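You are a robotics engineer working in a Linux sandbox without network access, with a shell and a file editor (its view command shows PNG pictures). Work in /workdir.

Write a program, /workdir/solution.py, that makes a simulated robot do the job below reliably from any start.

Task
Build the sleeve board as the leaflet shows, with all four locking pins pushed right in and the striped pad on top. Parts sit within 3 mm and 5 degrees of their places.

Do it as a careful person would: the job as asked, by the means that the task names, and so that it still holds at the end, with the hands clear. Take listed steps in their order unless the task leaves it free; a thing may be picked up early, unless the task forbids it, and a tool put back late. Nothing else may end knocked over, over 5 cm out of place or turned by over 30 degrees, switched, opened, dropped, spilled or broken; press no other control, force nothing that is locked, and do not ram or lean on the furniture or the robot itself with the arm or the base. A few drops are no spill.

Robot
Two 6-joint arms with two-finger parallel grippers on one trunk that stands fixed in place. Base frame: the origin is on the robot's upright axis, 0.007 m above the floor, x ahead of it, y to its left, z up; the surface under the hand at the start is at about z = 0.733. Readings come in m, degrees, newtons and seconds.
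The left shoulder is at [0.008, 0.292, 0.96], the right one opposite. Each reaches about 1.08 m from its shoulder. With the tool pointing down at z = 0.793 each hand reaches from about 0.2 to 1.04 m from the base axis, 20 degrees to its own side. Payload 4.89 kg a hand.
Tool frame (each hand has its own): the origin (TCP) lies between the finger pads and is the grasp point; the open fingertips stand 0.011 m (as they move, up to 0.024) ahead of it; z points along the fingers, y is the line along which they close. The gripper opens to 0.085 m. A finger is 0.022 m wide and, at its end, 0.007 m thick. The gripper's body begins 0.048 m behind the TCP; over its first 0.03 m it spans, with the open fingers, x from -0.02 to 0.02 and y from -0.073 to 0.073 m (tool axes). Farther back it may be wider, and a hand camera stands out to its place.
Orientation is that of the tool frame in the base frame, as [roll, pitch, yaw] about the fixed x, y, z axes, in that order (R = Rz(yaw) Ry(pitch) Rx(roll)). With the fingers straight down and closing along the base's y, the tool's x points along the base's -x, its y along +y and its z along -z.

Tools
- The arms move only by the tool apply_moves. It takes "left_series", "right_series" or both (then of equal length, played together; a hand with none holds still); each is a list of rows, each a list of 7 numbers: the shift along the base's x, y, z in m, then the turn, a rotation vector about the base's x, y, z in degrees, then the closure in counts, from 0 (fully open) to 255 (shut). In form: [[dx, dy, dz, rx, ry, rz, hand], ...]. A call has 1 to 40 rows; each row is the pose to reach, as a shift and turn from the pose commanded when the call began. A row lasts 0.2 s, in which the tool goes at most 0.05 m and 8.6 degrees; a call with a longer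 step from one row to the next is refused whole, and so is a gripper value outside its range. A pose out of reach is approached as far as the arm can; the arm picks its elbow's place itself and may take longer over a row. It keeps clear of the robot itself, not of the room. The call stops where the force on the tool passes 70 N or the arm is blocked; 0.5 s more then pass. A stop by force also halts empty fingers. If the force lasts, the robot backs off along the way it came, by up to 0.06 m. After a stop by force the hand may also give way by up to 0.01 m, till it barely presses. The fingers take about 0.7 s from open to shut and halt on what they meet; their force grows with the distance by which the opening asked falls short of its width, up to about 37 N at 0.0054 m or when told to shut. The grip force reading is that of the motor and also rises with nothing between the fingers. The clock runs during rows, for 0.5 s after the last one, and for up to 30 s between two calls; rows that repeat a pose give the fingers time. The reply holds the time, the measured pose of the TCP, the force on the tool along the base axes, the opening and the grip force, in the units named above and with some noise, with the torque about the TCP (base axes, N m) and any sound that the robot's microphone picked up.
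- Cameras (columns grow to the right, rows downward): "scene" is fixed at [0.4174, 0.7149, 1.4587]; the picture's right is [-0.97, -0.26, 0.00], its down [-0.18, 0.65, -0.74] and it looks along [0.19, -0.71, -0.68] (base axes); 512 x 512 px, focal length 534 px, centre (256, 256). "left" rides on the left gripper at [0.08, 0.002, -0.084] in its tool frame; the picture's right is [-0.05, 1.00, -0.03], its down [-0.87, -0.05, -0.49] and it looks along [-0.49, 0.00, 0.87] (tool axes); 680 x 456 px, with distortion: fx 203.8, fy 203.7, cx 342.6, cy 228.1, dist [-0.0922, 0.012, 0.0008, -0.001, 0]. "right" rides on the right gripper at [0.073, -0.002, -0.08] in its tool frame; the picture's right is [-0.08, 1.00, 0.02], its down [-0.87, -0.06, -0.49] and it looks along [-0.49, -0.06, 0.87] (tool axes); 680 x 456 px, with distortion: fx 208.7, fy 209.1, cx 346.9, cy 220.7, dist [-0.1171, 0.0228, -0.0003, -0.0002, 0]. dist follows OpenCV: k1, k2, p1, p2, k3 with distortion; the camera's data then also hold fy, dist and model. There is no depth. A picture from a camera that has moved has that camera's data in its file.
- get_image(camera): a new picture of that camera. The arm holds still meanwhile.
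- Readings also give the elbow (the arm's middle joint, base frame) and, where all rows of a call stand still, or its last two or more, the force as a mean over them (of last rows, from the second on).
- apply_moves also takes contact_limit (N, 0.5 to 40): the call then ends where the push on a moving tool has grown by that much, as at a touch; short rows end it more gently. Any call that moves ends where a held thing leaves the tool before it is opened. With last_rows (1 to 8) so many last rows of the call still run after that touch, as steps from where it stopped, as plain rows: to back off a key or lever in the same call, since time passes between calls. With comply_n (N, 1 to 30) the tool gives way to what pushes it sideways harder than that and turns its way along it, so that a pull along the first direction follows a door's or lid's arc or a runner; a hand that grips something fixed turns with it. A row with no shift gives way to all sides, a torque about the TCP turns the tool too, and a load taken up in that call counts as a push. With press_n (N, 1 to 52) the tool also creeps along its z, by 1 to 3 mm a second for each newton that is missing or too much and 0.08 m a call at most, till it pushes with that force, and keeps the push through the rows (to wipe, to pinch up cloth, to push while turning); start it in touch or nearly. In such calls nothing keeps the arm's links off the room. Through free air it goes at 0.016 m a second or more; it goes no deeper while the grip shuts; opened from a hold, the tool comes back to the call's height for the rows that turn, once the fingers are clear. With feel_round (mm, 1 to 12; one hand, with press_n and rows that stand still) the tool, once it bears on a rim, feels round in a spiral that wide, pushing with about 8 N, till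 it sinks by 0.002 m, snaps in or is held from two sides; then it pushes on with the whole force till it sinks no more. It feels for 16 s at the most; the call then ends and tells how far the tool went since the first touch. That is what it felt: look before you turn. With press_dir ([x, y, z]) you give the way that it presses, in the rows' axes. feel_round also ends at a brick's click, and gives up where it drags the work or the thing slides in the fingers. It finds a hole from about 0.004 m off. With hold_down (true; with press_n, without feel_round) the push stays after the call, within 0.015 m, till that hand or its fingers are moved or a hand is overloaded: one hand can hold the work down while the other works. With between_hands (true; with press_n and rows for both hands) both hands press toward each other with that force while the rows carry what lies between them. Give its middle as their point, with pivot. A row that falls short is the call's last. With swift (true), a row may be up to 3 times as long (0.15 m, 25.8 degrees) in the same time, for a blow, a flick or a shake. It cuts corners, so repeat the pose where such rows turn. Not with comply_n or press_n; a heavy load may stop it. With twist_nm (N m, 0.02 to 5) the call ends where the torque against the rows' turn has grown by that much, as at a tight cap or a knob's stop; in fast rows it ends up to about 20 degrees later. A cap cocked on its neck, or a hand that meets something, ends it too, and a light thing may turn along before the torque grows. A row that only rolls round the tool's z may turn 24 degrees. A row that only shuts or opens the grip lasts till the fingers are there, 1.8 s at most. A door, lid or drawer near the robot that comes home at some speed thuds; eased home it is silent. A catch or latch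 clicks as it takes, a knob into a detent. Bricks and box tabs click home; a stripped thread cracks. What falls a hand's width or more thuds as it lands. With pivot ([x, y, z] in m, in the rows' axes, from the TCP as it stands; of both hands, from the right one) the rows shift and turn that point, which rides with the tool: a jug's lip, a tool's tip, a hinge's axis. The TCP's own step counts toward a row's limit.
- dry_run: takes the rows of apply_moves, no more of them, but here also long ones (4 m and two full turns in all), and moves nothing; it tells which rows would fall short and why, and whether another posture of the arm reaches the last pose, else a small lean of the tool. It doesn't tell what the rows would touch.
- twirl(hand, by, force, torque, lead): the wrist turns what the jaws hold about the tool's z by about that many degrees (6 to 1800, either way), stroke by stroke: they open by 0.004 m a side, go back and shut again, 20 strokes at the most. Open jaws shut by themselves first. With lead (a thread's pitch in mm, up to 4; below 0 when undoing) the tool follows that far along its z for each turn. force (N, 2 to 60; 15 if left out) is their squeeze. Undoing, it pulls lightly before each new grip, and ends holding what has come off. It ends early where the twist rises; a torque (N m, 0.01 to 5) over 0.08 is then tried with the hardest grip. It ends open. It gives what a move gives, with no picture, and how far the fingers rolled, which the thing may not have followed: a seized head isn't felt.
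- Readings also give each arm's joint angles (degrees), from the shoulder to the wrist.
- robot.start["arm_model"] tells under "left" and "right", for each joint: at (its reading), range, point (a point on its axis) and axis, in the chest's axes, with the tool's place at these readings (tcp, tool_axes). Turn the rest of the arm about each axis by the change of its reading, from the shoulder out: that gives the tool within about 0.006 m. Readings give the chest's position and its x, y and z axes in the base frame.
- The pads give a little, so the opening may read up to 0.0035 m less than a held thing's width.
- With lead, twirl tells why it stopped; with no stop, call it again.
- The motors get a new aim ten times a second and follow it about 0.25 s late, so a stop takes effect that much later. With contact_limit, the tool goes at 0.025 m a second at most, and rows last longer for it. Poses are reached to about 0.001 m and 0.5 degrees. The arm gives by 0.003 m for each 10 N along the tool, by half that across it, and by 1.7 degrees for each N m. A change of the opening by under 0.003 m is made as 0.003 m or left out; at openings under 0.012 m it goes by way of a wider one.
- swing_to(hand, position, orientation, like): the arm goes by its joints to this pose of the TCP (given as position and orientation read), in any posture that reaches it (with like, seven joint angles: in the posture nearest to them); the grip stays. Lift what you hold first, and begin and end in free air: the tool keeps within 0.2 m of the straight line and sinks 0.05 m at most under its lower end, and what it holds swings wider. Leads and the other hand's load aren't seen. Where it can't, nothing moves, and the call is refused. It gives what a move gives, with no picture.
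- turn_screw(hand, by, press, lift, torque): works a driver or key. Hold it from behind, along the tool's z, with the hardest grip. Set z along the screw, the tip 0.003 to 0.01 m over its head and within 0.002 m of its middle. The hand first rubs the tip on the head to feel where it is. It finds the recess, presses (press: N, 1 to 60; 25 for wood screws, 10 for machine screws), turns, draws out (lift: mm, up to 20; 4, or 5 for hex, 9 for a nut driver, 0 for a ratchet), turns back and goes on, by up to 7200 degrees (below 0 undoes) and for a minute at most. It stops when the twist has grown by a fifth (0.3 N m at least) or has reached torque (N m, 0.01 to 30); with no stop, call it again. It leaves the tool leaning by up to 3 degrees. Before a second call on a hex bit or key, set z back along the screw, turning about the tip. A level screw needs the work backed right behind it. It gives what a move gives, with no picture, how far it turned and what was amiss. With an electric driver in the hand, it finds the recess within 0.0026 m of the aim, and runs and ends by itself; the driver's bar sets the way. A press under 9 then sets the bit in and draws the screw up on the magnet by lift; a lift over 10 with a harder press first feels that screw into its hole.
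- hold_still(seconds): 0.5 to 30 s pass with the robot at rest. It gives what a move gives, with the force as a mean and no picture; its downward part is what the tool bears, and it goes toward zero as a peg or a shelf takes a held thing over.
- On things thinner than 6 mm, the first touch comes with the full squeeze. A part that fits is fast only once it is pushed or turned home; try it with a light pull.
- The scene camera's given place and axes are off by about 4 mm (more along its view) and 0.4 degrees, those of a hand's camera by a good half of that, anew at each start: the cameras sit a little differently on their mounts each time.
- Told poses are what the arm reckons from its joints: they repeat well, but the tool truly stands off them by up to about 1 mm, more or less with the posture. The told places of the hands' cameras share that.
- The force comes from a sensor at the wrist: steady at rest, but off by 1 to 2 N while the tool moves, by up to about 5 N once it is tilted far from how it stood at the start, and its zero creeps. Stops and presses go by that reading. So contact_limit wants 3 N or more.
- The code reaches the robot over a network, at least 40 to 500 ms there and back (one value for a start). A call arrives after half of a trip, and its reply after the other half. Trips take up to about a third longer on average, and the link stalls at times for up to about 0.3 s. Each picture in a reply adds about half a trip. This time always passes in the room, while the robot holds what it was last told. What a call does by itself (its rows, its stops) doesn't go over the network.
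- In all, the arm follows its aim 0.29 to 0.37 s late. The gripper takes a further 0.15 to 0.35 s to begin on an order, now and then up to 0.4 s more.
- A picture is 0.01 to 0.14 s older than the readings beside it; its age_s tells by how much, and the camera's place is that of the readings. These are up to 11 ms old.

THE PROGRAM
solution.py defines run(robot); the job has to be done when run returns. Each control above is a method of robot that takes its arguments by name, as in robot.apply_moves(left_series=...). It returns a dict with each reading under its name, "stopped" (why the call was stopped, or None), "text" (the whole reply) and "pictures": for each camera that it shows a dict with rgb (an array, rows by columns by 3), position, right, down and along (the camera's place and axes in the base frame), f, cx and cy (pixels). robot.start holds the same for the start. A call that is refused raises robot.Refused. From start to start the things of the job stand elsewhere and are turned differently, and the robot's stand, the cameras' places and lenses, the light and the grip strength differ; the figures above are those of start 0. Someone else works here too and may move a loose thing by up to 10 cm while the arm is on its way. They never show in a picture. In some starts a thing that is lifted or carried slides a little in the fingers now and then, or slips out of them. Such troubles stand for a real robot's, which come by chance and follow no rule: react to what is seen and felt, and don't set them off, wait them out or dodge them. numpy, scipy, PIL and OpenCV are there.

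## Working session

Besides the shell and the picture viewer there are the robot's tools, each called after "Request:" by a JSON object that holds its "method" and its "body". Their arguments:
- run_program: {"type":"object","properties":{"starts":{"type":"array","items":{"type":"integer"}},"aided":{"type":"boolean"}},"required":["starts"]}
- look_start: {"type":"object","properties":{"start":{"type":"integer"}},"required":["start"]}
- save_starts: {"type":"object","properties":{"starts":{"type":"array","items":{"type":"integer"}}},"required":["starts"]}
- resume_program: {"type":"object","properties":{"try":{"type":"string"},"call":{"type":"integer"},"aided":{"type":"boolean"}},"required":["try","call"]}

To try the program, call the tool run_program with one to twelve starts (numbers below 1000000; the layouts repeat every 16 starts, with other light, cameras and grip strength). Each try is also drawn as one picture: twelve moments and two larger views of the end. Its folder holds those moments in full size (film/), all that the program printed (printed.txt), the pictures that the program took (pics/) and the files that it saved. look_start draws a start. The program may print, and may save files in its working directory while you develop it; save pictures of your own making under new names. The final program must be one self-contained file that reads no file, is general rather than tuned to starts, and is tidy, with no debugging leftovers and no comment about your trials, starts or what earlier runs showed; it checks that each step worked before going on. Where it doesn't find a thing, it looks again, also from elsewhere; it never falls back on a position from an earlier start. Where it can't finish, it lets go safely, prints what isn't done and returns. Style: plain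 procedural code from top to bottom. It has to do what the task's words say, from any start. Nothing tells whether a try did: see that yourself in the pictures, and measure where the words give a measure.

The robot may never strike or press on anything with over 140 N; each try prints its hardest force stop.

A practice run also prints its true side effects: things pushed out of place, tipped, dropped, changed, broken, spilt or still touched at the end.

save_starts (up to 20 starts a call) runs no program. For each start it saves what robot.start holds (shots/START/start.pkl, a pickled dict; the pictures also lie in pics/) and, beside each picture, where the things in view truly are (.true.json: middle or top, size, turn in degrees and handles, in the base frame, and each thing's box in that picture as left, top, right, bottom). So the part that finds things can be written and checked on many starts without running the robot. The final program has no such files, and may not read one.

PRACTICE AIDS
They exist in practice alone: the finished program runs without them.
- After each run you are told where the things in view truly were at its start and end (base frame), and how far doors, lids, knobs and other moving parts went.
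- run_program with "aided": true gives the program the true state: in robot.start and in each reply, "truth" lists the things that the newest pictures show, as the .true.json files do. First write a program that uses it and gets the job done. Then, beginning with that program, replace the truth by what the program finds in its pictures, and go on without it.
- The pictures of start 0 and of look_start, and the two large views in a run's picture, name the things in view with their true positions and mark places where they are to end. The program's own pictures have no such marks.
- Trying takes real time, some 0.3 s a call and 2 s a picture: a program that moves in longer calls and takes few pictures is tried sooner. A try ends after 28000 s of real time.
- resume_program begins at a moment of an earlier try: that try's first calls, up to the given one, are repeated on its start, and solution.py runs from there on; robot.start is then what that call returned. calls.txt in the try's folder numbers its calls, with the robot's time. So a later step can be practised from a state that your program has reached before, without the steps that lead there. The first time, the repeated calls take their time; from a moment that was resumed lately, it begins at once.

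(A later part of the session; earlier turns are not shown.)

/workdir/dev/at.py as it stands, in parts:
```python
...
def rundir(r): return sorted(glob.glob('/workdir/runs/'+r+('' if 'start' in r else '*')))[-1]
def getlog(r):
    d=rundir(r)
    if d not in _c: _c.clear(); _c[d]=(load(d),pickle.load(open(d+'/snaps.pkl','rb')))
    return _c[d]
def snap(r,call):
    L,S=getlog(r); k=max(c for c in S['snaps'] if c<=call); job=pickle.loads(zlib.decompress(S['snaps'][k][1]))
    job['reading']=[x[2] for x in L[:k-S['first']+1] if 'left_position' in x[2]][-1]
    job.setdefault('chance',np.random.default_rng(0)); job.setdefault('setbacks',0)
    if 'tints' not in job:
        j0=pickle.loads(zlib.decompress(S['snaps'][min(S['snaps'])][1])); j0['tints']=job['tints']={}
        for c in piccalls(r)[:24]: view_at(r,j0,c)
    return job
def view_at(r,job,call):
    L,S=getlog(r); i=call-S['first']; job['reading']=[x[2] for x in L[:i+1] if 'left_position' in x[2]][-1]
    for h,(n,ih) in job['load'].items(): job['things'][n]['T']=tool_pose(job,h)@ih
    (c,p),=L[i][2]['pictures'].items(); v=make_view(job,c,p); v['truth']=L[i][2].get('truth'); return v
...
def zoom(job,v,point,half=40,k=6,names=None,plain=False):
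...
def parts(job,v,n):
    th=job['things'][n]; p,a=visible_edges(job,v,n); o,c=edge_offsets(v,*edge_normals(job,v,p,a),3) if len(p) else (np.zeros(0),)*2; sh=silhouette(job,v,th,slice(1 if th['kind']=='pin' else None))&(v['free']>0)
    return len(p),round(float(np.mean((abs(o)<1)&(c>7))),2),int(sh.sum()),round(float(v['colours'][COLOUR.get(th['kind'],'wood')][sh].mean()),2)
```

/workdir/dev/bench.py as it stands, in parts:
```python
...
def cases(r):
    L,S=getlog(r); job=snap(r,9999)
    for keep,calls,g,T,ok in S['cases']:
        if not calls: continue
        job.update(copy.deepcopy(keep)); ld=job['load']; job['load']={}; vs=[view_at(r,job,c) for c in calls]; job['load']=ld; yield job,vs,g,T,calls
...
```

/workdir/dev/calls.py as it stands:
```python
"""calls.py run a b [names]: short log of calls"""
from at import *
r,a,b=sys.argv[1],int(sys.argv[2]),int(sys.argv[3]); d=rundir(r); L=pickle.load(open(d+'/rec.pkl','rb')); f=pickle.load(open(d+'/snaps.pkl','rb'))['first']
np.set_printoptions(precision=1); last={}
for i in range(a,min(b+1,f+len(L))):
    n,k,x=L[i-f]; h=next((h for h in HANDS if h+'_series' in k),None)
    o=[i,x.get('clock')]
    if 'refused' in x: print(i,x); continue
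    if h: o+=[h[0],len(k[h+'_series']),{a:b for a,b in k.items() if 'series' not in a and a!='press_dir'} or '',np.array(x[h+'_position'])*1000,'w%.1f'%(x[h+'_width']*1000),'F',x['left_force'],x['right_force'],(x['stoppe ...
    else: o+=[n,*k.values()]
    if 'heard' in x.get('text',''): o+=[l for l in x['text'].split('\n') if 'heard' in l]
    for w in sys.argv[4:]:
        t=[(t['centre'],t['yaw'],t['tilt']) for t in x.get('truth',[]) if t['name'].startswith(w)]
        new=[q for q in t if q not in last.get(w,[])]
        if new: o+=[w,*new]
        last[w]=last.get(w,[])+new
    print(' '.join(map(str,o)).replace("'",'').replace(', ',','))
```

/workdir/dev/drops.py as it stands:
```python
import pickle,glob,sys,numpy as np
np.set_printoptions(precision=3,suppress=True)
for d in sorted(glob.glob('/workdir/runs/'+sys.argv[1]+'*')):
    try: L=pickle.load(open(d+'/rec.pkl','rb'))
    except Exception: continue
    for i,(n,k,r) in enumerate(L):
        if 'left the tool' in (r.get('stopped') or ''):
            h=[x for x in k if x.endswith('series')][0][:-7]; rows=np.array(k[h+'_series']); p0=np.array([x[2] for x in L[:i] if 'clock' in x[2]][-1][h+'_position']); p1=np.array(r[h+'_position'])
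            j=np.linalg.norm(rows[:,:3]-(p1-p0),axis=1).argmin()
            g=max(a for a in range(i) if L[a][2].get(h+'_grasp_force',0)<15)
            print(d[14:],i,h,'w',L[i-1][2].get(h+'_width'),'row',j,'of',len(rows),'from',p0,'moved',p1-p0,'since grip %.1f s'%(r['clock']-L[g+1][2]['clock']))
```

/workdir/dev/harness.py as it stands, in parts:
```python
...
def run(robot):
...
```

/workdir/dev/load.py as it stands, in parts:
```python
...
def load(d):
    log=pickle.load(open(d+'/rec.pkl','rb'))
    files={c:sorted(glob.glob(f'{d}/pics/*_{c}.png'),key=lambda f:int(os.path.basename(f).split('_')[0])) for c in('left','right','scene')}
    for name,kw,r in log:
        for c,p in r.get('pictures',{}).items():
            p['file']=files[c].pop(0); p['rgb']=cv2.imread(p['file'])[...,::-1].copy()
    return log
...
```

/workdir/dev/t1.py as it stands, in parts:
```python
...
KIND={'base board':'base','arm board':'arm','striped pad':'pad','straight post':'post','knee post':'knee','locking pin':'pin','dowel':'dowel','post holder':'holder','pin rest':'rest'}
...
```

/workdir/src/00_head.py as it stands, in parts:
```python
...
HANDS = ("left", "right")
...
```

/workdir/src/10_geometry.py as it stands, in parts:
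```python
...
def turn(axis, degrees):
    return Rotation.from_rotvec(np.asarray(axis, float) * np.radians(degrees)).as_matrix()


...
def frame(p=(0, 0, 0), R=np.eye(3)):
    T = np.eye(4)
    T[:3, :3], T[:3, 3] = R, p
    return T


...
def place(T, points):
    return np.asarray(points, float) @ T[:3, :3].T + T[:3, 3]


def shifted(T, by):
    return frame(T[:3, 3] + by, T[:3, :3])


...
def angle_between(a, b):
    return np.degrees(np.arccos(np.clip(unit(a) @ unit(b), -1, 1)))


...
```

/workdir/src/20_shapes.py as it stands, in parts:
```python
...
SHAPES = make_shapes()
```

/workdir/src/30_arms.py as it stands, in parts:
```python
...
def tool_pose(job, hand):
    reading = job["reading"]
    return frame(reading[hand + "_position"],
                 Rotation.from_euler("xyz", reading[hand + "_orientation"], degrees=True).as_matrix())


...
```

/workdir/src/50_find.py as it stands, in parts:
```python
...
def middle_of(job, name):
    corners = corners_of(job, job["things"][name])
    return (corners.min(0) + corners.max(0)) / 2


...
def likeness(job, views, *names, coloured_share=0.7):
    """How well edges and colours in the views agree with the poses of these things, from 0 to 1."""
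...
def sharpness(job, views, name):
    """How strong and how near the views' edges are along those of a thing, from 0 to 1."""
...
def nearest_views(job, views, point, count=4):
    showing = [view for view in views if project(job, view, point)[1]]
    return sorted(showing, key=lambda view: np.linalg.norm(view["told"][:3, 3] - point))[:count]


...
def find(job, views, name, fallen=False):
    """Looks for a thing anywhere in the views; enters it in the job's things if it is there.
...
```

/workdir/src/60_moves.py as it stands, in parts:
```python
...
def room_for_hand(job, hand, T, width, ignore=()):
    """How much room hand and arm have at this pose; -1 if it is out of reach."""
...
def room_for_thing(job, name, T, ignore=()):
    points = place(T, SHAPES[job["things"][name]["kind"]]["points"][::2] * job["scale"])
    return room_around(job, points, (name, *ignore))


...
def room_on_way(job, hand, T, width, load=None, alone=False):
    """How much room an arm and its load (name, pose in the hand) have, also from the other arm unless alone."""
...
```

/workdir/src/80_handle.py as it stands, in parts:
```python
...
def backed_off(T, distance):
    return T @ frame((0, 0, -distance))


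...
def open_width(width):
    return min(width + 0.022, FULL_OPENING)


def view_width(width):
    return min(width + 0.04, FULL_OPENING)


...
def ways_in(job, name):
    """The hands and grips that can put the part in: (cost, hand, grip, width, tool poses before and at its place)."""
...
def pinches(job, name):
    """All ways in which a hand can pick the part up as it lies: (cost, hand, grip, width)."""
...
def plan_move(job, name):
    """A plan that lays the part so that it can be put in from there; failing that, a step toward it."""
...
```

Request:
{"method": "run_program", "body": {"starts": [48,55,57,60], "aided": true}}

```text
start 48: the program ran to its end; ended at 1047 s after 376 calls; force stops 0; side effects: none; picture: runs/028_start48/film.png
truly, at the start (base frame, m): base board middle [0.633, -0.068, 0.745], turned -87.0 degrees; straight post middle [0.519, 0.053, 0.799], turned 129.0 degrees; knee post middle [0.565, 0.289, 0.793], turned -91.0 degrees; arm board middle [0.751, -0.066, 0.743], turned -93.0 degrees; locking pin middle [0.745, -0.351, 0.751], turned -99.0 degrees; locking pin middle [0.736, -0.404, 0.751], turned -99.0 degrees; locking pin middle [0.728, -0.456, 0.751], turned -99.0 degrees; locking pin middle [0.72, -0.509, 0.751], turned -99.0 degrees; dowel middle [0.54, -0.095, 0.747], turned 176.0 degrees; dowel middle [0.497, -0.272, 0.747], turned 139.0 degrees; striped pad middle [0.863, -0.101, 0.743], turned -87.0 degrees; pin rest middle [0.733, -0.43, 0.743], turned -99.0 degrees; post holder middle [0.764, 0.281, 0.746], turned -97.0 degrees
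truly, at the end (base frame, m): base board middle [0.634, -0.068, 0.745], turned -87.0 degrees; straight post middle [0.625, 0.087, 0.803], turned 93.0 degrees; knee post middle [0.632, -0.042, 0.803], turned -87.0 degrees; arm board middle [0.633, -0.068, 0.859], turned -87.0 degrees; locking pin middle [0.598, 0.085, 0.747], turned -87.0 degrees; locking pin middle [0.615, 0.086, 0.859], turned -87.0 degrees; locking pin middle [0.621, -0.004, 0.858], turned -88.0 degrees; locking pin middle [0.603, -0.005, 0.747], turned -87.0 degrees; striped pad middle [0.632, -0.067, 0.88], turned -87.0 degrees
post doesn't lie in the fingers as it should
dowel 1 isn't where it was
dowel 1 isn't where it was
dowel 1 isn't where it was
no hand can take dowel 1
dowel 1 slipped out of the fingers
dowel 1 isn't where it was
the sleeve board is built
real 1356 s, cpu 287 s

start 55: the program crashed; ended at 1202 s after 416 calls; force stops 0; side effects: sb dowel1 was dropped, not set down; picture: runs/028_start55/film.png
truly, at the start (base frame, m): base board middle [0.619, 0.041, 0.76], turned -81.0 degrees; straight post middle [0.796, 0.296, 0.814], turned 55.0 degrees; knee post middle [0.475, 0.364, 0.808], turned 101.0 degrees; arm board middle [0.842, 0.019, 0.758], turned 90.0 degrees; locking pin middle [0.729, -0.236, 0.766], turned -97.0 degrees; locking pin middle [0.723, -0.29, 0.766], turned -97.0 degrees; locking pin middle [0.716, -0.343, 0.766], turned -97.0 degrees; locking pin middle [0.71, -0.397, 0.766], turned -97.0 degrees; dowel middle [0.587, -0.225, 0.762], turned -50.0 degrees; dowel middle [0.51, -0.282, 0.762], turned 135.0 degrees; striped pad middle [0.748, 0.033, 0.758], turned 94.0 degrees; pin rest middle [0.721, -0.317, 0.758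], turned -97.0 degrees; post holder middle [0.615, 0.417, 0.761], turned -81.0 degrees
truly, at the end (base frame, m): base board middle [0.621, 0.04, 0.76], turned -81.0 degrees; straight post middle [0.596, 0.194, 0.818], turned -81.0 degrees; knee post middle [0.617, 0.066, 0.818], turned -81.0 degrees; arm board middle [0.621, 0.04, 0.875], turned -81.0 degrees; locking pin middle [0.584, 0.1, 0.761], turned -81.0 degrees; locking pin middle [0.587, 0.193, 0.875], turned -81.0 degrees; locking pin middle [0.603, 0.103, 0.875], turned -81.0 degrees; locking pin middle [0.57, 0.19, 0.762], turned 99.0 degrees; dowel middle [0.603, 0.15, 0.885], turned -66.0 degrees; dowel middle [0.606, -0.118, 0.786], turned 139.0 degrees; striped pad middle [0.748, 0.033, 0.758], turned 94.0 degrees; post holder middle [0.615, 0.417, 0.761], turned -81.0 degrees; pin rest middle [0.721, -0.316, 0.758], turned -97.0 degrees
knee slipped out of the fingers
pin 1 slipped out of the fingers
pin 3 slipped out of the fingers
dowel 1 slipped out of the fingers
dowel 2 slipped out of the fingers
dowel 2 isn't where it was
real 1428 s, cpu 378 s
Traceback (most recent call last):
  File "solution.py", line 1992, in look_for
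    try: return _look0(job, name)
                ~~~~~~^^^^^^^^^^^
  File "solution.py", line 1299, in look_for
    raise Setback(f"{name} is nowhere to be seen")
<run_path>.Setback: dowel 2 is nowhere to be seen

During handling of the above exception, another exception occurred:

Traceback (most recent call last):
  File "solution.py", line 2047, in run
    _run(rec)
    ~~~~^^^^^
  File "solution.py", line 1968, in run
    build(job)
    ~~~~~^^^^^
  File "solution.py", line 1948, in build
    if not any(attempt(job, add_part, name) for _ in range(10)):
           ~~~^^^^^^^^^^^^^^^^^^^^^^^^^^^^^^^^^^^^^^^^^^^^^^^^^
  File "solution.py", line 1948, in <genexpr>
    if not any(attempt(job, add_part, name) for _ in range(10)):
               ~~~~~~~^^^^^^^^^^^^^^^^^^^^^
  File "solution.py", line 1927, in attempt
    return step(job, *arguments)
  File "solution.py", line 1937, in add_part
    mount(job, name)
    ~~~~~^^^^^^^^^^^
  File "solution.py", line 2033, in outer
    r = inner(job, *a, **k)
  File "solution.py", line 1901, in mount
    look_for(job, name)
    ~~~~~~~~^^^^^^^^^^^
  File "solution.py", line 1994, in look_for
    if 'nowhere' in str(e): say(e); raise RuntimeError('gave up')
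                                    ^^^^^^^^^^^^^^^^^^^^^^^^^^^^^
RuntimeError: gave up

start 57: the program ran to its end; ended at 583 s after 213 calls; force stops 0; side effects: none; picture: runs/028_start57/film.png
truly, at the start (base frame, m): base board middle [0.634, -0.066, 0.743], turned -81.0 degrees; straight post middle [0.512, 0.123, 0.797], turned -115.0 degrees; knee post middle [0.681, 0.35, 0.802], turned -105.0 degrees; arm board middle [0.738, -0.024, 0.742], turned -86.0 degrees; locking pin middle [0.512, -0.348, 0.749], turned -64.0 degrees; locking pin middle [0.535, -0.396, 0.749], turned -64.0 degrees; locking pin middle [0.559, -0.444, 0.749], turned -64.0 degrees; locking pin middle [0.582, -0.492, 0.749], turned -64.0 degrees; dowel middle [0.677, -0.357, 0.745], turned -65.0 degrees; dowel middle [0.508, -0.185, 0.745], turned 168.0 degrees; striped pad middle [0.839, -0.032, 0.742], turned -97.0 degrees; pin rest middle [0.548, -0.419, 0.742], turned -64.0 degrees; post holder middle [0.583, 0.289, 0.744], turned 64.0 degrees
truly, at the end (base frame, m): base board middle [0.634, -0.064, 0.743], turned -81.0 degrees; straight post middle [0.609, 0.088, 0.801], turned -81.0 degrees; knee post middle [0.63, -0.039, 0.801], turned -81.0 degrees; arm board middle [0.738, -0.024, 0.742], turned -86.0 degrees; locking pin middle [0.583, 0.084, 0.745], turned -81.0 degrees; locking pin middle [0.535, -0.396, 0.749], turned -64.0 degrees; locking pin middle [0.559, -0.444, 0.749], turned -64.0 degrees; locking pin middle [0.647, -0.354, 0.738], turned -68.0 degrees; dowel middle [0.681, -0.369, 0.745], turned -64.0 degrees; dowel middle [0.508, -0.185, 0.745], turned 168.0 degrees; striped pad middle [0.839, -0.032, 0.742], turned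 -97.0 degrees; pin rest middle [0.548, -0.419, 0.742], turned -64.0 degrees; post holder middle [0.583, 0.289, 0.744], turned 64.0 degrees
pin 2 slipped out of the fingers
dowel 2 isn't where it was
the fingers missed pin 2
the fingers missed pin 2
the fingers missed pin 2
the fingers missed pin 2
the fingers missed pin 2
the fingers missed pin 2
the fingers missed pin 2
the fingers missed pin 2
not done, or not seen to be home: pin 2, arm, pin 3, pin 4, dowel 1, dowel 2, pad
real 700 s, cpu 177 s

start 60: the program ran to its end; ended at 885 s after 307 calls; force stops 0; side effects: sb pad was dropped, not set down; picture: runs/028_start60/film.png
truly, at the start (base frame, m): base board middle [0.591, -0.097, 0.757], turned -81.0 degrees; straight post middle [0.812, 0.181, 0.81], turned 64.0 degrees; knee post middle [0.512, 0.238, 0.804], turned 126.0 degrees; arm board middle [0.717, -0.101, 0.756], turned -93.0 degrees; locking pin middle [0.547, -0.414, 0.763], turned -117.0 degrees; locking pin middle [0.523, -0.46, 0.763], turned -117.0 degrees; locking pin middle [0.499, -0.507, 0.763], turned -118.0 degrees; locking pin middle [0.475, -0.554, 0.763], turned -117.0 degrees; dowel middle [0.825, -0.425, 0.759], turned -88.0 degrees; dowel middle [0.493, -0.315, 0.759], turned -25.0 degrees; striped pad middle [0.794, -0.114, 0.755], turned -94.0 degrees; pin rest middle [0.512, -0.484, 0.755], turned -117.0 degrees; post holder middle [0.63, 0.279, 0.758], turned -50.0 degrees
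truly, at the end (base frame, m): base board middle [0.593, -0.096, 0.757], turned -81.0 degrees; straight post middle [0.571, 0.054, 0.814], turned -82.0 degrees; knee post middle [0.589, -0.072, 0.814], turned -82.0 degrees; arm board middle [0.593, -0.097, 0.869], turned -82.0 degrees; locking pin middle [0.576, -0.036, 0.869], turned -82.0 degrees; locking pin middle [0.562, 0.052, 0.869], turned -82.0 degrees; locking pin middle [0.558, -0.038, 0.759], turned -81.0 degrees; locking pin middle [0.544, 0.05, 0.759], turned -81.0 degrees; dowel middle [0.608, -0.201, 0.879], turned -76.0 degrees; dowel middle [0.578, 0.01, 0.88], turned 79.0 degrees; striped pad middle [0.689, -0.107, 0.755], turned -87.0 degrees; pin rest middle [0.512, -0.484, 0.755], turned -117.0 degrees; post holder middle [0.63, 0.279, 0.758], turned -50.0 degrees
dowel 1 slipped out of the fingers
pad slipped out of the fingers
the right hand found no way
the right hand found no way
no hand can take pad
the right hand found no way
the right hand found no way
no hand can take pad
the right hand found no way
the right hand found no way
no hand can take pad
not done, or not seen to be home: pad
real 1136 s, cpu 267 s
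```

```bash
cd /workdir; for s in 48 55 57 60; do echo == $s; dev/tr 028_start$s | grep -E "SETB|ERR|FORCED|move|found|feel" | uniq | cut -c1-100 | awk '!(/ERR/ && $0==p){print} /ERR/{p=$0}' | head -42; done;  dev/tr 028_start48 | head -12 | cut -c1-140
```

```text
== 48
48 FORCED DROP post 5 11 height 0.1501
54 SETBACK post doesn't lie in the fingers as it should
66 found post 1.921 [ 513.8 -193.9 798.8] [ 0. -0. 57.3]
211 ERR dowel 1 [21.8 10.8 7.6] 117 90
214 SETBACK dowel 1 isn't where it was
221 found dowel 1 1.945 [743.3 29.4 746.6] [ 0. 0. 57.3]
221 ERR dowel 1 [225.3 135.4 7.6] 117 90
223 SETBACK dowel 1 isn't where it was
230 found dowel 1 1.071 [ 613.4 -248.9 770.9] [ 0. 0. 57.3]
230 ERR dowel 1 [116.4 23.1 23.9] 139 0
232 SETBACK dowel 1 isn't where it was
239 found dowel 1 1.718 [689.9 -93.9 743.8] [ 0.6 14.6 55.4]
239 ERR dowel 1 [171.9 12.1 4.8] 117 90
239 SETBACK no hand can take dowel 1
245 found dowel 1 1.552 [ 517.8 -105.7 739.2] [-57.3 -0. 0. ]
245 move dowel 1 left [ 0.7 -0. 0.7] [ 520. -170. 746.6]
252 FORCED DROP dowel 1 10 37 height 0.0568
253 SETBACK dowel 1 slipped out of the fingers
260 found dowel 1 1.734 [646.1 -24.1 882. ] [-53.5 -3.2 20.3]
260 ERR dowel 1 [148.1 142.9 143. ] 175 90
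262 SETBACK dowel 1 isn't where it was
268 found dowel 1 1.794 [ 497.6 -167.3 739.2] [-57.3 -0. -0. ]
268 move dowel 1 right [ 0.7 -0. -0.7] [ 520. -170. 746.6]
302 ERR dowel 1 [-0.5 -0.7 -5.4] 93 179
307 ERR dowel 1 [-0.7 -0.8 -5.4] 93 179
332 ERR dowel 2 [ 0.1 -0.6 -9.4] 132 1
337 ERR dowel 2 [ 0.8 -0.8 -9.4] 132 1
== 55
65 SETBACK knee slipped out of the fingers
71 found knee 1.874 [573.8 263.1 786.2] [-0.4 57.1 4.2]
71 move knee left [ 0. -0.7 0.7] [715.6 290. 817. ]
79 ERR knee [-0.6 -0.2 -1.6] 0 166
106 FORCED DROP pin 1 9 27 height 0.1059
107 SETBACK pin 1 slipped out of the fingers
114 found pin 1 1.95 [ 611.2 -170.3 756.9] [-57. -0. -5.4]
114 move pin 1 right [1. 0. 0.] [ 603. -307. 758.1]
128 ERR pin 1 [ 1.8 -2.2 0. ] -42 95
160 ERR pin 2 [-2.3 -0.3 0.2] -82 90
203 FORCED DROP pin 3 6 26 height 0.184
204 SETBACK pin 3 slipped out of the fingers
210 found pin 3 1.824 [ 615.1 -326.7 756.9] [-57. 0. -5.4]
260 FORCED DROP dowel 1 11 19 height 0.1967
261 SETBACK dowel 1 slipped out of the fingers
268 found dowel 1 1.562 [558.8 20.7 753.9] [-57.3 0. -0. ]
268 move dowel 1 right [ 0.7 -0.7 -0. ] [ 600. -270. 753.9]
280 ERR dowel 1 [ 0.7 -0.8 -1.9] 151 89
284 move dowel 1 right [ 0.6 -0.4 -0.7] [ 600. -270. 761.4]
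284 ERR dowel 1 [-3. 2. -0.1] -32 90
294 ERR dowel 1 [-10.7 -3.4 2.6] 177 179
296 ERR dowel 1 [-10.4 -3.2 3. ] 177 178
300 ERR dowel 1 [-9. -3. -0.6] 177 180
320 ERR dowel 1 [ 1.2 -0.8 -10.3] -66 180
325 ERR dowel 1 [ 0.5 -0.8 -10.3] -66 180
338 FORCED DROP dowel 2 10 15 height 0.1961
339 SETBACK dowel 2 slipped out of the fingers
346 found dowel 2 1.559 [900.7 94.5 770.5] [-11.5 34.2 44.5]
346 ERR dowel 2 [ 297.7 -55.5 -114.5] -66 179
348 SETBACK dowel 2 isn't where it was
== 57
103 FORCED DROP pin 2 8 25 height 0.1061
104 SETBACK pin 2 slipped out of the fingers
111 found pin 2 1.83 [ 655.3 -365.8 739.9] [-57. -0. -5.4]
111 ERR pin 2 [-1.7 -0.2 -1.1] 103 95
111 move dowel 2 right [-0.5 0. -0.9] [ 740. -310. 744.3]
111 ERR dowel 2 [-10.2 22.2 -0.7] -64 0
113 SETBACK dowel 2 isn't where it was
113 ERR pin 2 [-1.7 -0.2 -1.1] 103 95
120 SETBACK the fingers missed pin 2
126 found pin 2 1.683 [ 656. -366.2 739.9] [-57. -0. -5.4]
133 SETBACK the fingers missed pin 2
139 found pin 2 1.762 [ 656.1 -366.6 739.9] [-57. 0. -5.4]
146 SETBACK the fingers missed pin 2
152 found pin 2 1.685 [ 655.4 -366.3 739.9] [-57. 0. -5.4]
159 SETBACK the fingers missed pin 2
165 found pin 2 1.775 [ 655.8 -366.9 739.9] [-57. -0. -5.4]
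172 SETBACK the fingers missed pin 2
178 found pin 2 1.761 [ 656.1 -367. 739.9] [-57. 0. -5.4]
185 SETBACK the fingers missed pin 2
191 found pin 2 1.624 [ 656.1 -366.1 739.9] [-57. 0. -5.4]
198 SETBACK the fingers missed pin 2
204 found pin 2 1.699 [ 651.1 -361.6 739.9] [-57. 0. -5.4]
211 SETBACK the fingers missed pin 2
== 60
75 ERR pin 1 [-24. -46.7 0.2] -118 90
97 ERR pin 2 [ -42.5 -556.2 4.2] -81 90
107 ERR pin 2 [-1.7 0. 0.7] -80 90
149 ERR pin 3 [-2.6 0.5 0.5] -81 90
190 FORCED DROP dowel 1 8 18 height 0.1937
191 SETBACK dowel 1 slipped out of the fingers
197 found dowel 1 1.541 [ 521.6 -177.5 751.7] [-57.3 -0. -0. ]
197 move dowel 1 right [ 1. -0.3 0. ] [ 480. -230. 751.7]
211 move dowel 1 right [0.7 0. 0.7] [ 480. -230. 759.1]
211 ERR dowel 1 [-2. 0. 0.7] 14 90
286 FORCED DROP pad 9 15 height 0.1903
287 SETBACK pad slipped out of the fingers
293 found pad 2.128 [ 684. -104.9 755.9] [ 0. -0. 57.3]
293 move pad right [ 0.7 0. -0.7] [ 760. -212.9 745.4]
293 SETBACK the right hand found no way
293 move pad right [ 0.7 0. -0.7] [ 760. -212.9 745.4]
293 SETBACK the right hand found no way
293 SETBACK no hand can take pad
299 found pad 2.149 [ 683.9 -105.6 755.9] [-0. 0. 57.3]
299 move pad right [ 0.7 0. -0.7] [ 760. -212.9 745.4]
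299 SETBACK the right hand found no way
299 move pad right [ 0.7 0. -0.7] [740.7 -92.8 745.4]
299 SETBACK the right hand found no way
299 SETBACK no hand can take pad
305 found pad 1.702 [ 683.9 -105.6 755.9] [ 0. 0. 57.3]
305 move pad right [ 0.7 0. -0.7] [740.7 -92.8 745.4]
305 SETBACK the right hand found no way
305 move pad right [ 0.7 0. -0.7] [ 760. -212.9 745.4]
305 SETBACK the right hand found no way
305 SETBACK no hand can take pad
41 0.7328 1.064 {'left': ([ 0.6, -2.9, 1.8, 4.4, 2.6, 1.1]), 'right': ([ 0.3, 0.6, -2.1, 0.4, -1.1, 2.7])} missing set()
41 >> mount post
41 plan left [ 0. -0. -1.]
43 refit post 1 [(0.77), (0.72)] [-0.4 0.3 -0. ] [ 0. -0. -0.2]
46 width 0.03406 0.034 [-0.6 0.8 1.1]
48 FORCED DROP post 5 11 height 0.1501
54 held post 2 [] [0. 0. 0.] [0. 0. 0.]
54 SETBACK post doesn't lie in the fingers as it should
59 >> mount post
66 found post 1.921 [ 513.8 -193.9 798.8] [ 0. -0. 57.3]
66 plan right [ 0. -0. -1.]
68 refit post 1 [(0.93)] [-0.8 0.1 -0. ] [ 0. -0. 0.3]
```

```bash
cd /workdir/dev; export OPENBLAS_NUM_THREADS=1; python3 - <<'E'
from at import *
import time
r='028_start60'; job=snap(r,293); L,S=getlog(r); print({k:v[0] for k,v in S['snaps'].items() if k>280}, 'pad' in job['things'])
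if 'pad' not in job['things']:
    job['things']['pad']=dict(kind='pad',T=frame((.684,-.105,job['table']),turn(Z,-87)))
job['hindered']=[]; job['setbacks']=0
for h in HANDS: print(h,tool_pose(job,h)[:3,2:].T.ravel(), room_on_way(job,h,tool_pose(job,h),.085))
print('room pad',room_for_thing(job,'pad',job['things']['pad']['T']))
ways=ways_in(job,'pad'); print(len(ways)); lying=job['things']['pad']['T']
for c,h,g,w,p in ways[:40:3]:
    T=lying@g; print(h,g[:3,2],[round(room_for_hand(job,h,P,ww,['pad'])*1000,1) for P,ww in ((T,w),(T,open_width(w)),(backed_off(T,.02),open_width(w)),(backed_off(T,.045),view_width(w)))])
holds=pinches(job,'pad'); print(len(holds), sorted({(h,tuple(g[:3,2].round(1)),round(g[0,3],2)) for c,h,g,w in holds}))
p=plan_move(job,'pad'); T=backed_off(lying@p['grip'],.045); print(T,room_on_way(job,p['hand'],T,view_width(p['width'])), [round(room_on_way(job,p['hand'],shifted(T,z*Z),.085),4) for z in np.arange(0,.2,.02)], [round(room_on_way(job,p['hand'],backed_off(T,z),.085),4) for z in np.arange(0,.2,.02)])
E
python3 calls.py 028_start48 47 59 dowel straight | cut -c1-260
```

```text
{287: ('mount', 'pad'), 293: ('mount', 'pad'), 299: ('mount', 'pad'), 305: ('mount', 'pad')} False
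left [-0.   -0.   -1.    0.36  0.42  1.05] 0.08297672039060588
right [-0.03  0.17 -0.99  0.64 -0.13  0.94] 0.04450587792099496
room pad 0.0031236855742044116
70
left [ 0.  0. -1.] [np.float64(3.0), np.float64(-4.4), np.float64(-0.8), np.float64(-10.2)]
left [ 0.09  0.   -1.  ] [np.float64(3.0), np.float64(-4.4), np.float64(-2.0), np.float64(-10.3)]
right [ 0.  0. -1.] [np.float64(3.0), np.float64(-4.4), np.float64(-0.8), np.float64(-10.2)]
left [ 0.17  0.   -0.98] [np.float64(3.0), np.float64(-4.4), np.float64(-2.6), np.float64(-9.8)]
right [ 0.09  0.   -1.  ] [np.float64(3.0), np.float64(-4.4), np.float64(-2.0), np.float64(-10.3)]
left [-0.09  0.   -1.  ] [np.float64(3.0), np.float64(-4.4), np.float64(-2.0), np.float64(-10.3)]
right [-0.26  0.   -0.97] [np.float64(2.5), np.float64(-4.5), np.float64(-7.5), np.float64(-10.2)]
right [-0.17  0.   -0.98] [np.float64(3.0), np.float64(-4.4), np.float64(-4.3), np.float64(-9.8)]
left [-0.34  0.   -0.94] [np.float64(-1.6), np.float64(-4.4), np.float64(-9.3), np.float64(-9.4)]
right [ 0.34  0.   -0.94] [np.float64(3.0), np.float64(-4.3), np.float64(-2.6), np.float64(-9.4)]
left [ 0.26  0.   -0.97] [np.float64(3.0), np.float64(-4.5), np.float64(-2.6), np.float64(-9.5)]
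left [ 0.42  0.   -0.91] [np.float64(3.0), np.float64(-4.2), np.float64(-1.9), np.float64(-8.7)]
right [ 0.34  0.   -0.94] [np.float64(3.0), np.float64(-4.3), np.float64(-2.6), np.float64(-9.4)]
left [-0.34  0.   -0.94] [np.float64(-1.6), np.float64(-4.4), np.float64(-9.3), np.float64(-9.4)]
0 []
47 138.3 l 4 {contact_limit: 8} [519.5  52.  868.6] w34.0 F [-0.2,0.8,-1.4] [0.9,3.3,0.3]  dowel ([0.54,-0.095,0.747],176.0,0) ([0.497,-0.272,0.747],139.0,0) straight ([0.52,0.053,0.829],129.0,0)
48 141.5 l 8  [601.3  78.9 882.9] w54.0 F [-1.1,0.4,-0.1] [1.1,3.4,0.3]  straight ([0.593,0.078,0.823],103.0,0)
49 143.8 l 1  [601.3  78.8 883.1] w34.8 F [-1.2,0.4,0.2] [1.0,3.5,0.2]  straight ([0.598,0.079,0.824],101.0,5)
50 147.4 r 14  [ 360.3 -419.8 1032.9] w85.3 F [-1.3,0.5,-0.1] [0.1,0.1,0.3] 
51 149.0 l 4  [623.1  86.2 882.8] w34.5 F [-0.5,0.2,0.4] [-0.1,0.0,0.2]  straight ([0.62,0.086,0.823],93.0,4)
52 152.5 r 13  [513.   46.4 939.3] w85.3 F [-0.6,0.2,0.7] [1.5,2.2,0.9] 
53 None get_image right
54 None get_image left
55 157.5 r 13  [ 359.8 -419.8 1033.1] w85.3 F [-0.8,0.1,0.4] [-0.2,0.4,0.3] 
56 161.3 l 14  [ 519.7 -190.2  876.7] w34.5 F [-0.5,0.7,0.0] [-0.2,0.3,0.1]  dowel ([0.518,-0.106,0.739],117.0,90) straight ([0.518,-0.191,0.817],120.0,4)
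57 164.3 l 40 {contact_limit: 4} [ 520.2 -190.3  858.7] w34.5 F [-0.5,0.6,1.1] [-0.4,0.3,0.3] stopped in row 12 (lef straight ([0.518,-0.191,0.799],120.0,4)
58 165.9 l 1  [ 520.2 -190.3  858.7] w48.5 F [-0.7,0.6,0.7] [-0.2,0.2,0.2]  straight ([0.514,-0.194,0.799],120.0,0)
59 167.5 l 4  [ 519.4 -190.4  903.5] w48.5 F [-0.5,0.9,0.0] [-0.2,0.5,0.2] Traceback (most recent call last):
  File "<stdin>", line 13, in <module>
TypeError: 'NoneType' object is not subscriptable
```

```bash
cd /workdir/dev; export OPENBLAS_NUM_THREADS=1; cat > finds.py <<'E'
"""finds.py run[:i,j] ...: replays recorded searches for fallen parts"""
from at import *
import time
t1.say=lambda *a:None
def recorded(r,only=None):
    f=rundir(r)+'/finds.pkl'
    for i,(name,calls,blob) in enumerate(pickle.load(open(f,'rb')) if os.path.exists(f) else ()):
        if only and i not in only or not name.startswith(os.environ.get('K','')) or len(calls)>int(os.environ.get('MAXV',99)): continue
        job=pickle.loads(zlib.decompress(blob)); yield i,name,calls,job,[view_at(r,job,c) for c in calls]
def truth_of(job,vs,name):
    k=name.split()[0]; others=[middle_of(job,n) for n,t in job['things'].items() if t['kind']==k and n!=name]
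    ts=[t for v in vs for t in v['truth'] or () if KIND.get(t['name'])==k and all(np.linalg.norm(m-t['centre'])>.012 for m in others)]
    return ts
if __name__=='__main__':
  ims=[]
  for a in sys.argv[1:]:
    r,_,only=os.path.basename(a).partition(':')
    for i,name,calls,job,vs in recorded(r,only and eval(only+',')):
        t0=time.time(); ts=truth_of(job,vs,name); ok=find(job,vs,name,True); o=[r[9:],i,name,calls[-1],len(vs),'%ds'%(time.time()-t0)]
        if ok:
            th=job['things'][name]; c=SHAPES[th['kind']]['corners']; m=place(th['T'],(c.min(0)+c.max(0))/2*job['scale']); cl=nearest_views(job,vs,m,3); t=min(ts,key=lambda t:np.linalg.norm(m-t['centre']),default=None)
            o+=['%.2f %.2f'%(likeness(job,cl,name),sharpness(job,cl,name)),'err',t and ((m-t['centre'])*1000).round(),'tilt',t and t['tilt'],round(angle_between(th['T'][:3,2],Z))]
        else: o+=['NOT FOUND',ts[:1] and (ts[0]['centre'],ts[0]['tilt'])]; m=np.array(ts[0]['centre']) if ts else job['lost'][name]; cl=nearest_views(job,vs,m,3)
        print(*o,flush=True); h=int(os.environ.get('H',33))
        ims.append(np.hstack([zoom(job,v,m,h,99//h,plain=not ok) for v in ((cl or vs)*3)[:3]]))
  ims+=[ims[0]*0]*(len(ims)%2); cv2.imwrite('/workdir/v/a.png',np.vstack([np.hstack(ims[i:i+2]) for i in range(0,len(ims),2)]))
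E
python3 finds.py 028_start48:1,2,3,4,5,6 028_start55:3,4,5,6
```

```text
48 1 dowel 1 221 3 4s 0.93 0.90 err [225. 135.   8.] tilt 90 0
48 2 dowel 1 230 3 9s 0.44 0.46 err [  95. -143.   32.] tilt 90 0
48 3 dowel 1 239 3 5s 0.81 0.77 err [172.  12.   5.] tilt 90 15
48 4 dowel 1 245 3 8s 0.63 0.77 err [-0.  0.  0.] tilt 90 90
48 5 dowel 1 260 3 4s 0.00 0.00 err [148. 143. 143.] tilt 90 69
48 6 dowel 1 268 3 4s 0.84 0.84 err [-0. -0.  0.] tilt 90 90
55 3 dowel 1 268 3 13s 0.70 0.80 err [-0.  1. -0.] tilt 90 90
55 4 dowel 2 346 3 7s 0.75 0.82 err [295. 213. -16.] tilt 0 39
55 5 dowel 2 355 3 13s NOT FOUND ([0.606, -0.118, 0.786], 0)
55 6 dowel 2 376 13 23s NOT FOUND ([0.606, -0.118, 0.786], 0)
```

View /workdir/v/a.png

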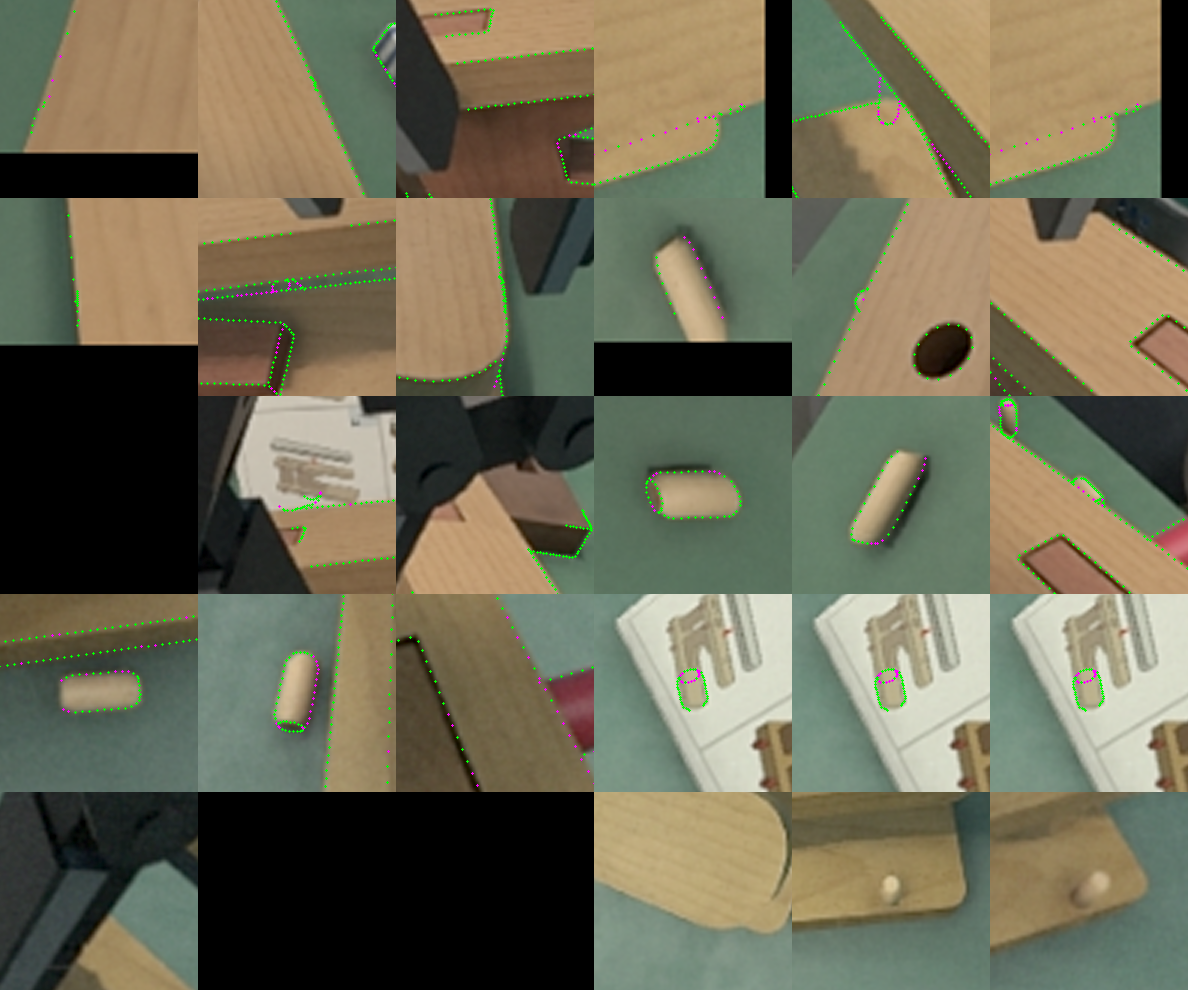

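```bash
cd /workdir/dev; export OPENBLAS_NUM_THREADS=1; for r in 027_start26 027_start42 027_start66 027_start2006 028_start48 028_start60; do ./tr $r | awk '/mount dowel/{p=1} /mount pad/{p=0} p' | grep -E " at |out |bear" | awk '/ at /{gsub(/[\[\]]/," "); printf "at %s ", $5} /out/{gsub(/[\[\]]/," "); printf "out %s:%s/%s:%s ", $5,$6,$7,$8} /bear/{printf "bear %s | ", $(NF-1)} END{print ""}'; done; ./tr 028_start55 | sed -n '/^268/,/^326/p' | cut -c1-130; python3 drops.py 028;  python3 calls.py 028_start57 117 119 dowel | cut -c1-200
```

```text
at 16.9 at 0.5 out 86.6:-0.2/76.6:-0.2 bear -0.03726 | at 17. at 0.3 out 94.2:-0.4/84.2:-0.4 bear -2.437 | 
at 17.7 at 6.3 out 53.7:0.2/80.7:5.3 out 59.1:-0.5/83.2:5.8 bear -0.2289 | at 17.3 at 2.2 out 84.5:1.3/75.9:1.5 bear -2.229 | 
at 17.5 at 6.6 out 42.9:1.8/67.:5.9 out 59.1:0.5/82.3:6.2 bear -0.6138 | at 17.3 at 5.6 out 48.6:1./68.4:4.7 out 60.3:1.2/71.6:5.2 bear -1.914 | 
at 16.1 at 1.4 out 85.3:-0.3/75.3:-0.2 bear -0.1698 | at 16.6 at -0.4 out 86.4:-0.4/76.4:-0.4 bear -2.47 | 
out slipped:out/of:the at 17.9 at 6.1 out 52.9:1.9/71.1:4.7 out 72.7:-1.4/80.5:5.1 bear -0.09502 | at 18.2 at 9.1 out 52.2:-0.3/64.7:8.3 out 53.1:0.9/84.7:8.4 bear -2.295 | 
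out slipped:out/of:the at 18.1 at 1.3 out 80.3:-0.4/34.9:13.2 bear -0.8315 | at 17. at 0.4 out 86.4:-0.6/76.4:-0.6 bear -3.131 | 
268 found dowel 1 1.562 [558.8 20.7 753.9] [-57.3 0. -0. ]
268 move dowel 1 right [ 0.7 -0.7 -0. ] [ 600. -270. 753.9]
271 refit dowel 1 1 [(0.78), (0.65)] [ 0. -0.5 -0.4] [ 0.5 -0. 0. ]
274 width 0.02797 0.0281 [ 0.9 -1. 1. ]
280 held dowel 1 2 [75.9 65.6 41.5] [ 1.6 0.3 -0. ] [ 0.1 -0. 1.2]
280 ERR dowel 1 [ 0.7 -0.8 -1.9] 151 89
284 mount dowel 1 -> None
284 >> mount dowel 1
284 move dowel 1 right [ 0.6 -0.4 -0.7] [ 600. -270. 761.4]
284 ERR dowel 1 [-3. 2. -0.1] -32 90
286 refit dowel 1 1 [(0.6), (0.76)] [ 1.8 3.1 -0.4] [ 0.8 -0.5 0. ]
289 width 0.01291 0.0127 [1.7 0. 2. ]
294 held dowel 1 2 [69.5 81.7 57.3] [-9.4 5.4 2.3] [-1.5 -1.4 -0.4]
294 ERR dowel 1 [-10.7 -3.4 2.6] 177 179
296 held dowel 1 1 [79.6 70.7 69.8] [ 0.6 -0.4 0.1] [-1.2 -2. -0. ]
296 ERR dowel 1 [-10.4 -3.2 3. ] 177 178
300 mount dowel 1 -> None
300 >> mount dowel 1
300 plan right [ 0. 0. -1.]
300 ERR dowel 1 [-9. -3. -0.6] 177 180
303 refit dowel 1 1 [(0.47), (0.86)] [ 8.1 -3.8 0. ] [ 0. -0. -2.9]
306 width 0.01291 0.0127 [0.5 0.7 1. ]
311 held dowel 1 2 [87.8 79.1 42. ] [-0.1 -0.1 -0.3] [-0.3 -0.1 0. ]
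311 refit arm 2 [(0.95)] [0.3 0.2 0. ] [-0. 0. 0.]
312 at [-0.5 0.1 18.4] F [-0.2 0.8 0.9] ['contact_limit'] 
316 at [ 0.1 -0.7 9.9] F [-1.1 3. 3.2] [] 
318 mount dowel 1 -> None
318 >> secure dowel 1
320 refit arm 2 [(0.92)] [0.2 0.1 0. ] [ 0. 0. -0.]
320 out dowel 1 [42.6 -0.3 65.6 10. ]
320 ERR dowel 1 [ 1.2 -0.8 -10.3] -66 180
325 refit arm 2 [(0.94)] [-0.3 -0.8 0. ] [-0. 0. 0.1]
325 refit arm 2 [(0.93)] [-0. -0. 0.] [-0. 0. 0.]
325 out dowel 1 [40.3 0.8 85.1 9.3]
325 ERR dowel 1 [ 0.5 -0.8 -10.3] -66 180
328 bear left [-1.1 -0.7 45.2] 0.1586 0
331 secure dowel 1 -> None
331 >> mount dowel 2
331 plan right [ 0. 0. -1.]
333 refit dowel 2 1 [(0.89)] [0.7 0.3 0. ] [-0. -0. 1.3]
336 width 0.01291 0.0127 [0.7 0.3 1.1]
338 FORCED DROP dowel 2 10 15 height 0.1961
339 SETBACK dowel 2 slipped out of the fingers
339 >> mount dowel 2
346 found dowel 2 1.559 [900.7 94.5 770.5] [-11.5 34.2 44.5]
346 ERR dowel 2 [ 297.7 -55.5 -114.5] -66 179
346 plan left [ 0.1 -0.2 -1. ]
346 ERR dowel 2 [ 297.7 -55.5 -114.5] -66 179
348 refit dowel 2 1 [(0.31), (0.43)] [ 6.7 -4.2 4.9] [ 1. -2.9 -3.8]
348 SETBACK dowel 2 isn't where it was
348 >> mount dowel 2
416 dowel 2 is nowhere to be seen
028_start55 65 left w 0.0343 row 4 of 40 from [0.479 0.343 0.884] moved [-0.     0.     0.118] since grip 8.4 s
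117 311.5 r 4 {contact_limit: 8} [ 694.7 -359.   778. ] w39.2 F [-0.6,0.5,0.1] [0.8,-0.3,2.5] stopped in row 2 (righ dowel ([0.686,-0.38,0.745],-64.0,3) ([0.508,-0.185,0.745],168.0,0)
118 312.9 r 3  [ 694.4 -358.5  778.4] w39.2 F [-0.6,0.4,0.1] [1.0,-0.7,0.2]  dowel ([0.686,-0.379,0.745],-64.0,1)
119 314.2 r 1  [ 694.4 -358.5  778.4] w53.2 F [-0.5,0.5,0.2] [1.0,-0.4,-0.3]  dowel ([0.685,-0.379,0.745],-64.0,0)
```

```bash
cd /workdir/dev; export OPENBLAS_NUM_THREADS=1; cat > held.py <<'E'
"""held.py run call ...: shows expected and fitted pose of a held part"""
from bench import *
ims=[]
for r,call in zip(sys.argv[1::2],sys.argv[2::2]):
    L,S=getlog(r); keep=S['cases']; S['cases']=[c for c in keep if c[1] and c[1][-1]==int(call)][:1]
    for job,vs,g,T,calls in cases(r):
        n=g['names'][0]; m=middle_of(job,n); row=[]; h=int(os.environ.get('H',50))
        for job['things'][n]['T'] in (job['things'][n]['T'],T):
            print([parts(job,v,n) for v in vs],sharpness(job,vs,n)); row+=[zoom(job,v,m,h,150//h,[n]) for v in (vs*2)[:2]]
        ims.append(np.hstack(row))
    S['cases']=keep
cv2.imwrite('/workdir/v/a.png',np.vstack(ims))
E
python3 held.py 028_start55 294 028_start55 311
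```

```text
[(3, 0.67, 159, 1.0), (8, 0.88, 545, 0.69)] 0.7456153065909
[(3, 0.67, 5, 1.0), (8, 0.88, 598, 0.7)] 0.9111499963327624
[(16, 1.0, 123, 1.0), (15, 0.87, 440, 1.0)] 0.8794393238634532
[(17, 1.0, 117, 1.0), (15, 0.8, 440, 1.0)] 0.8788520256371785
```

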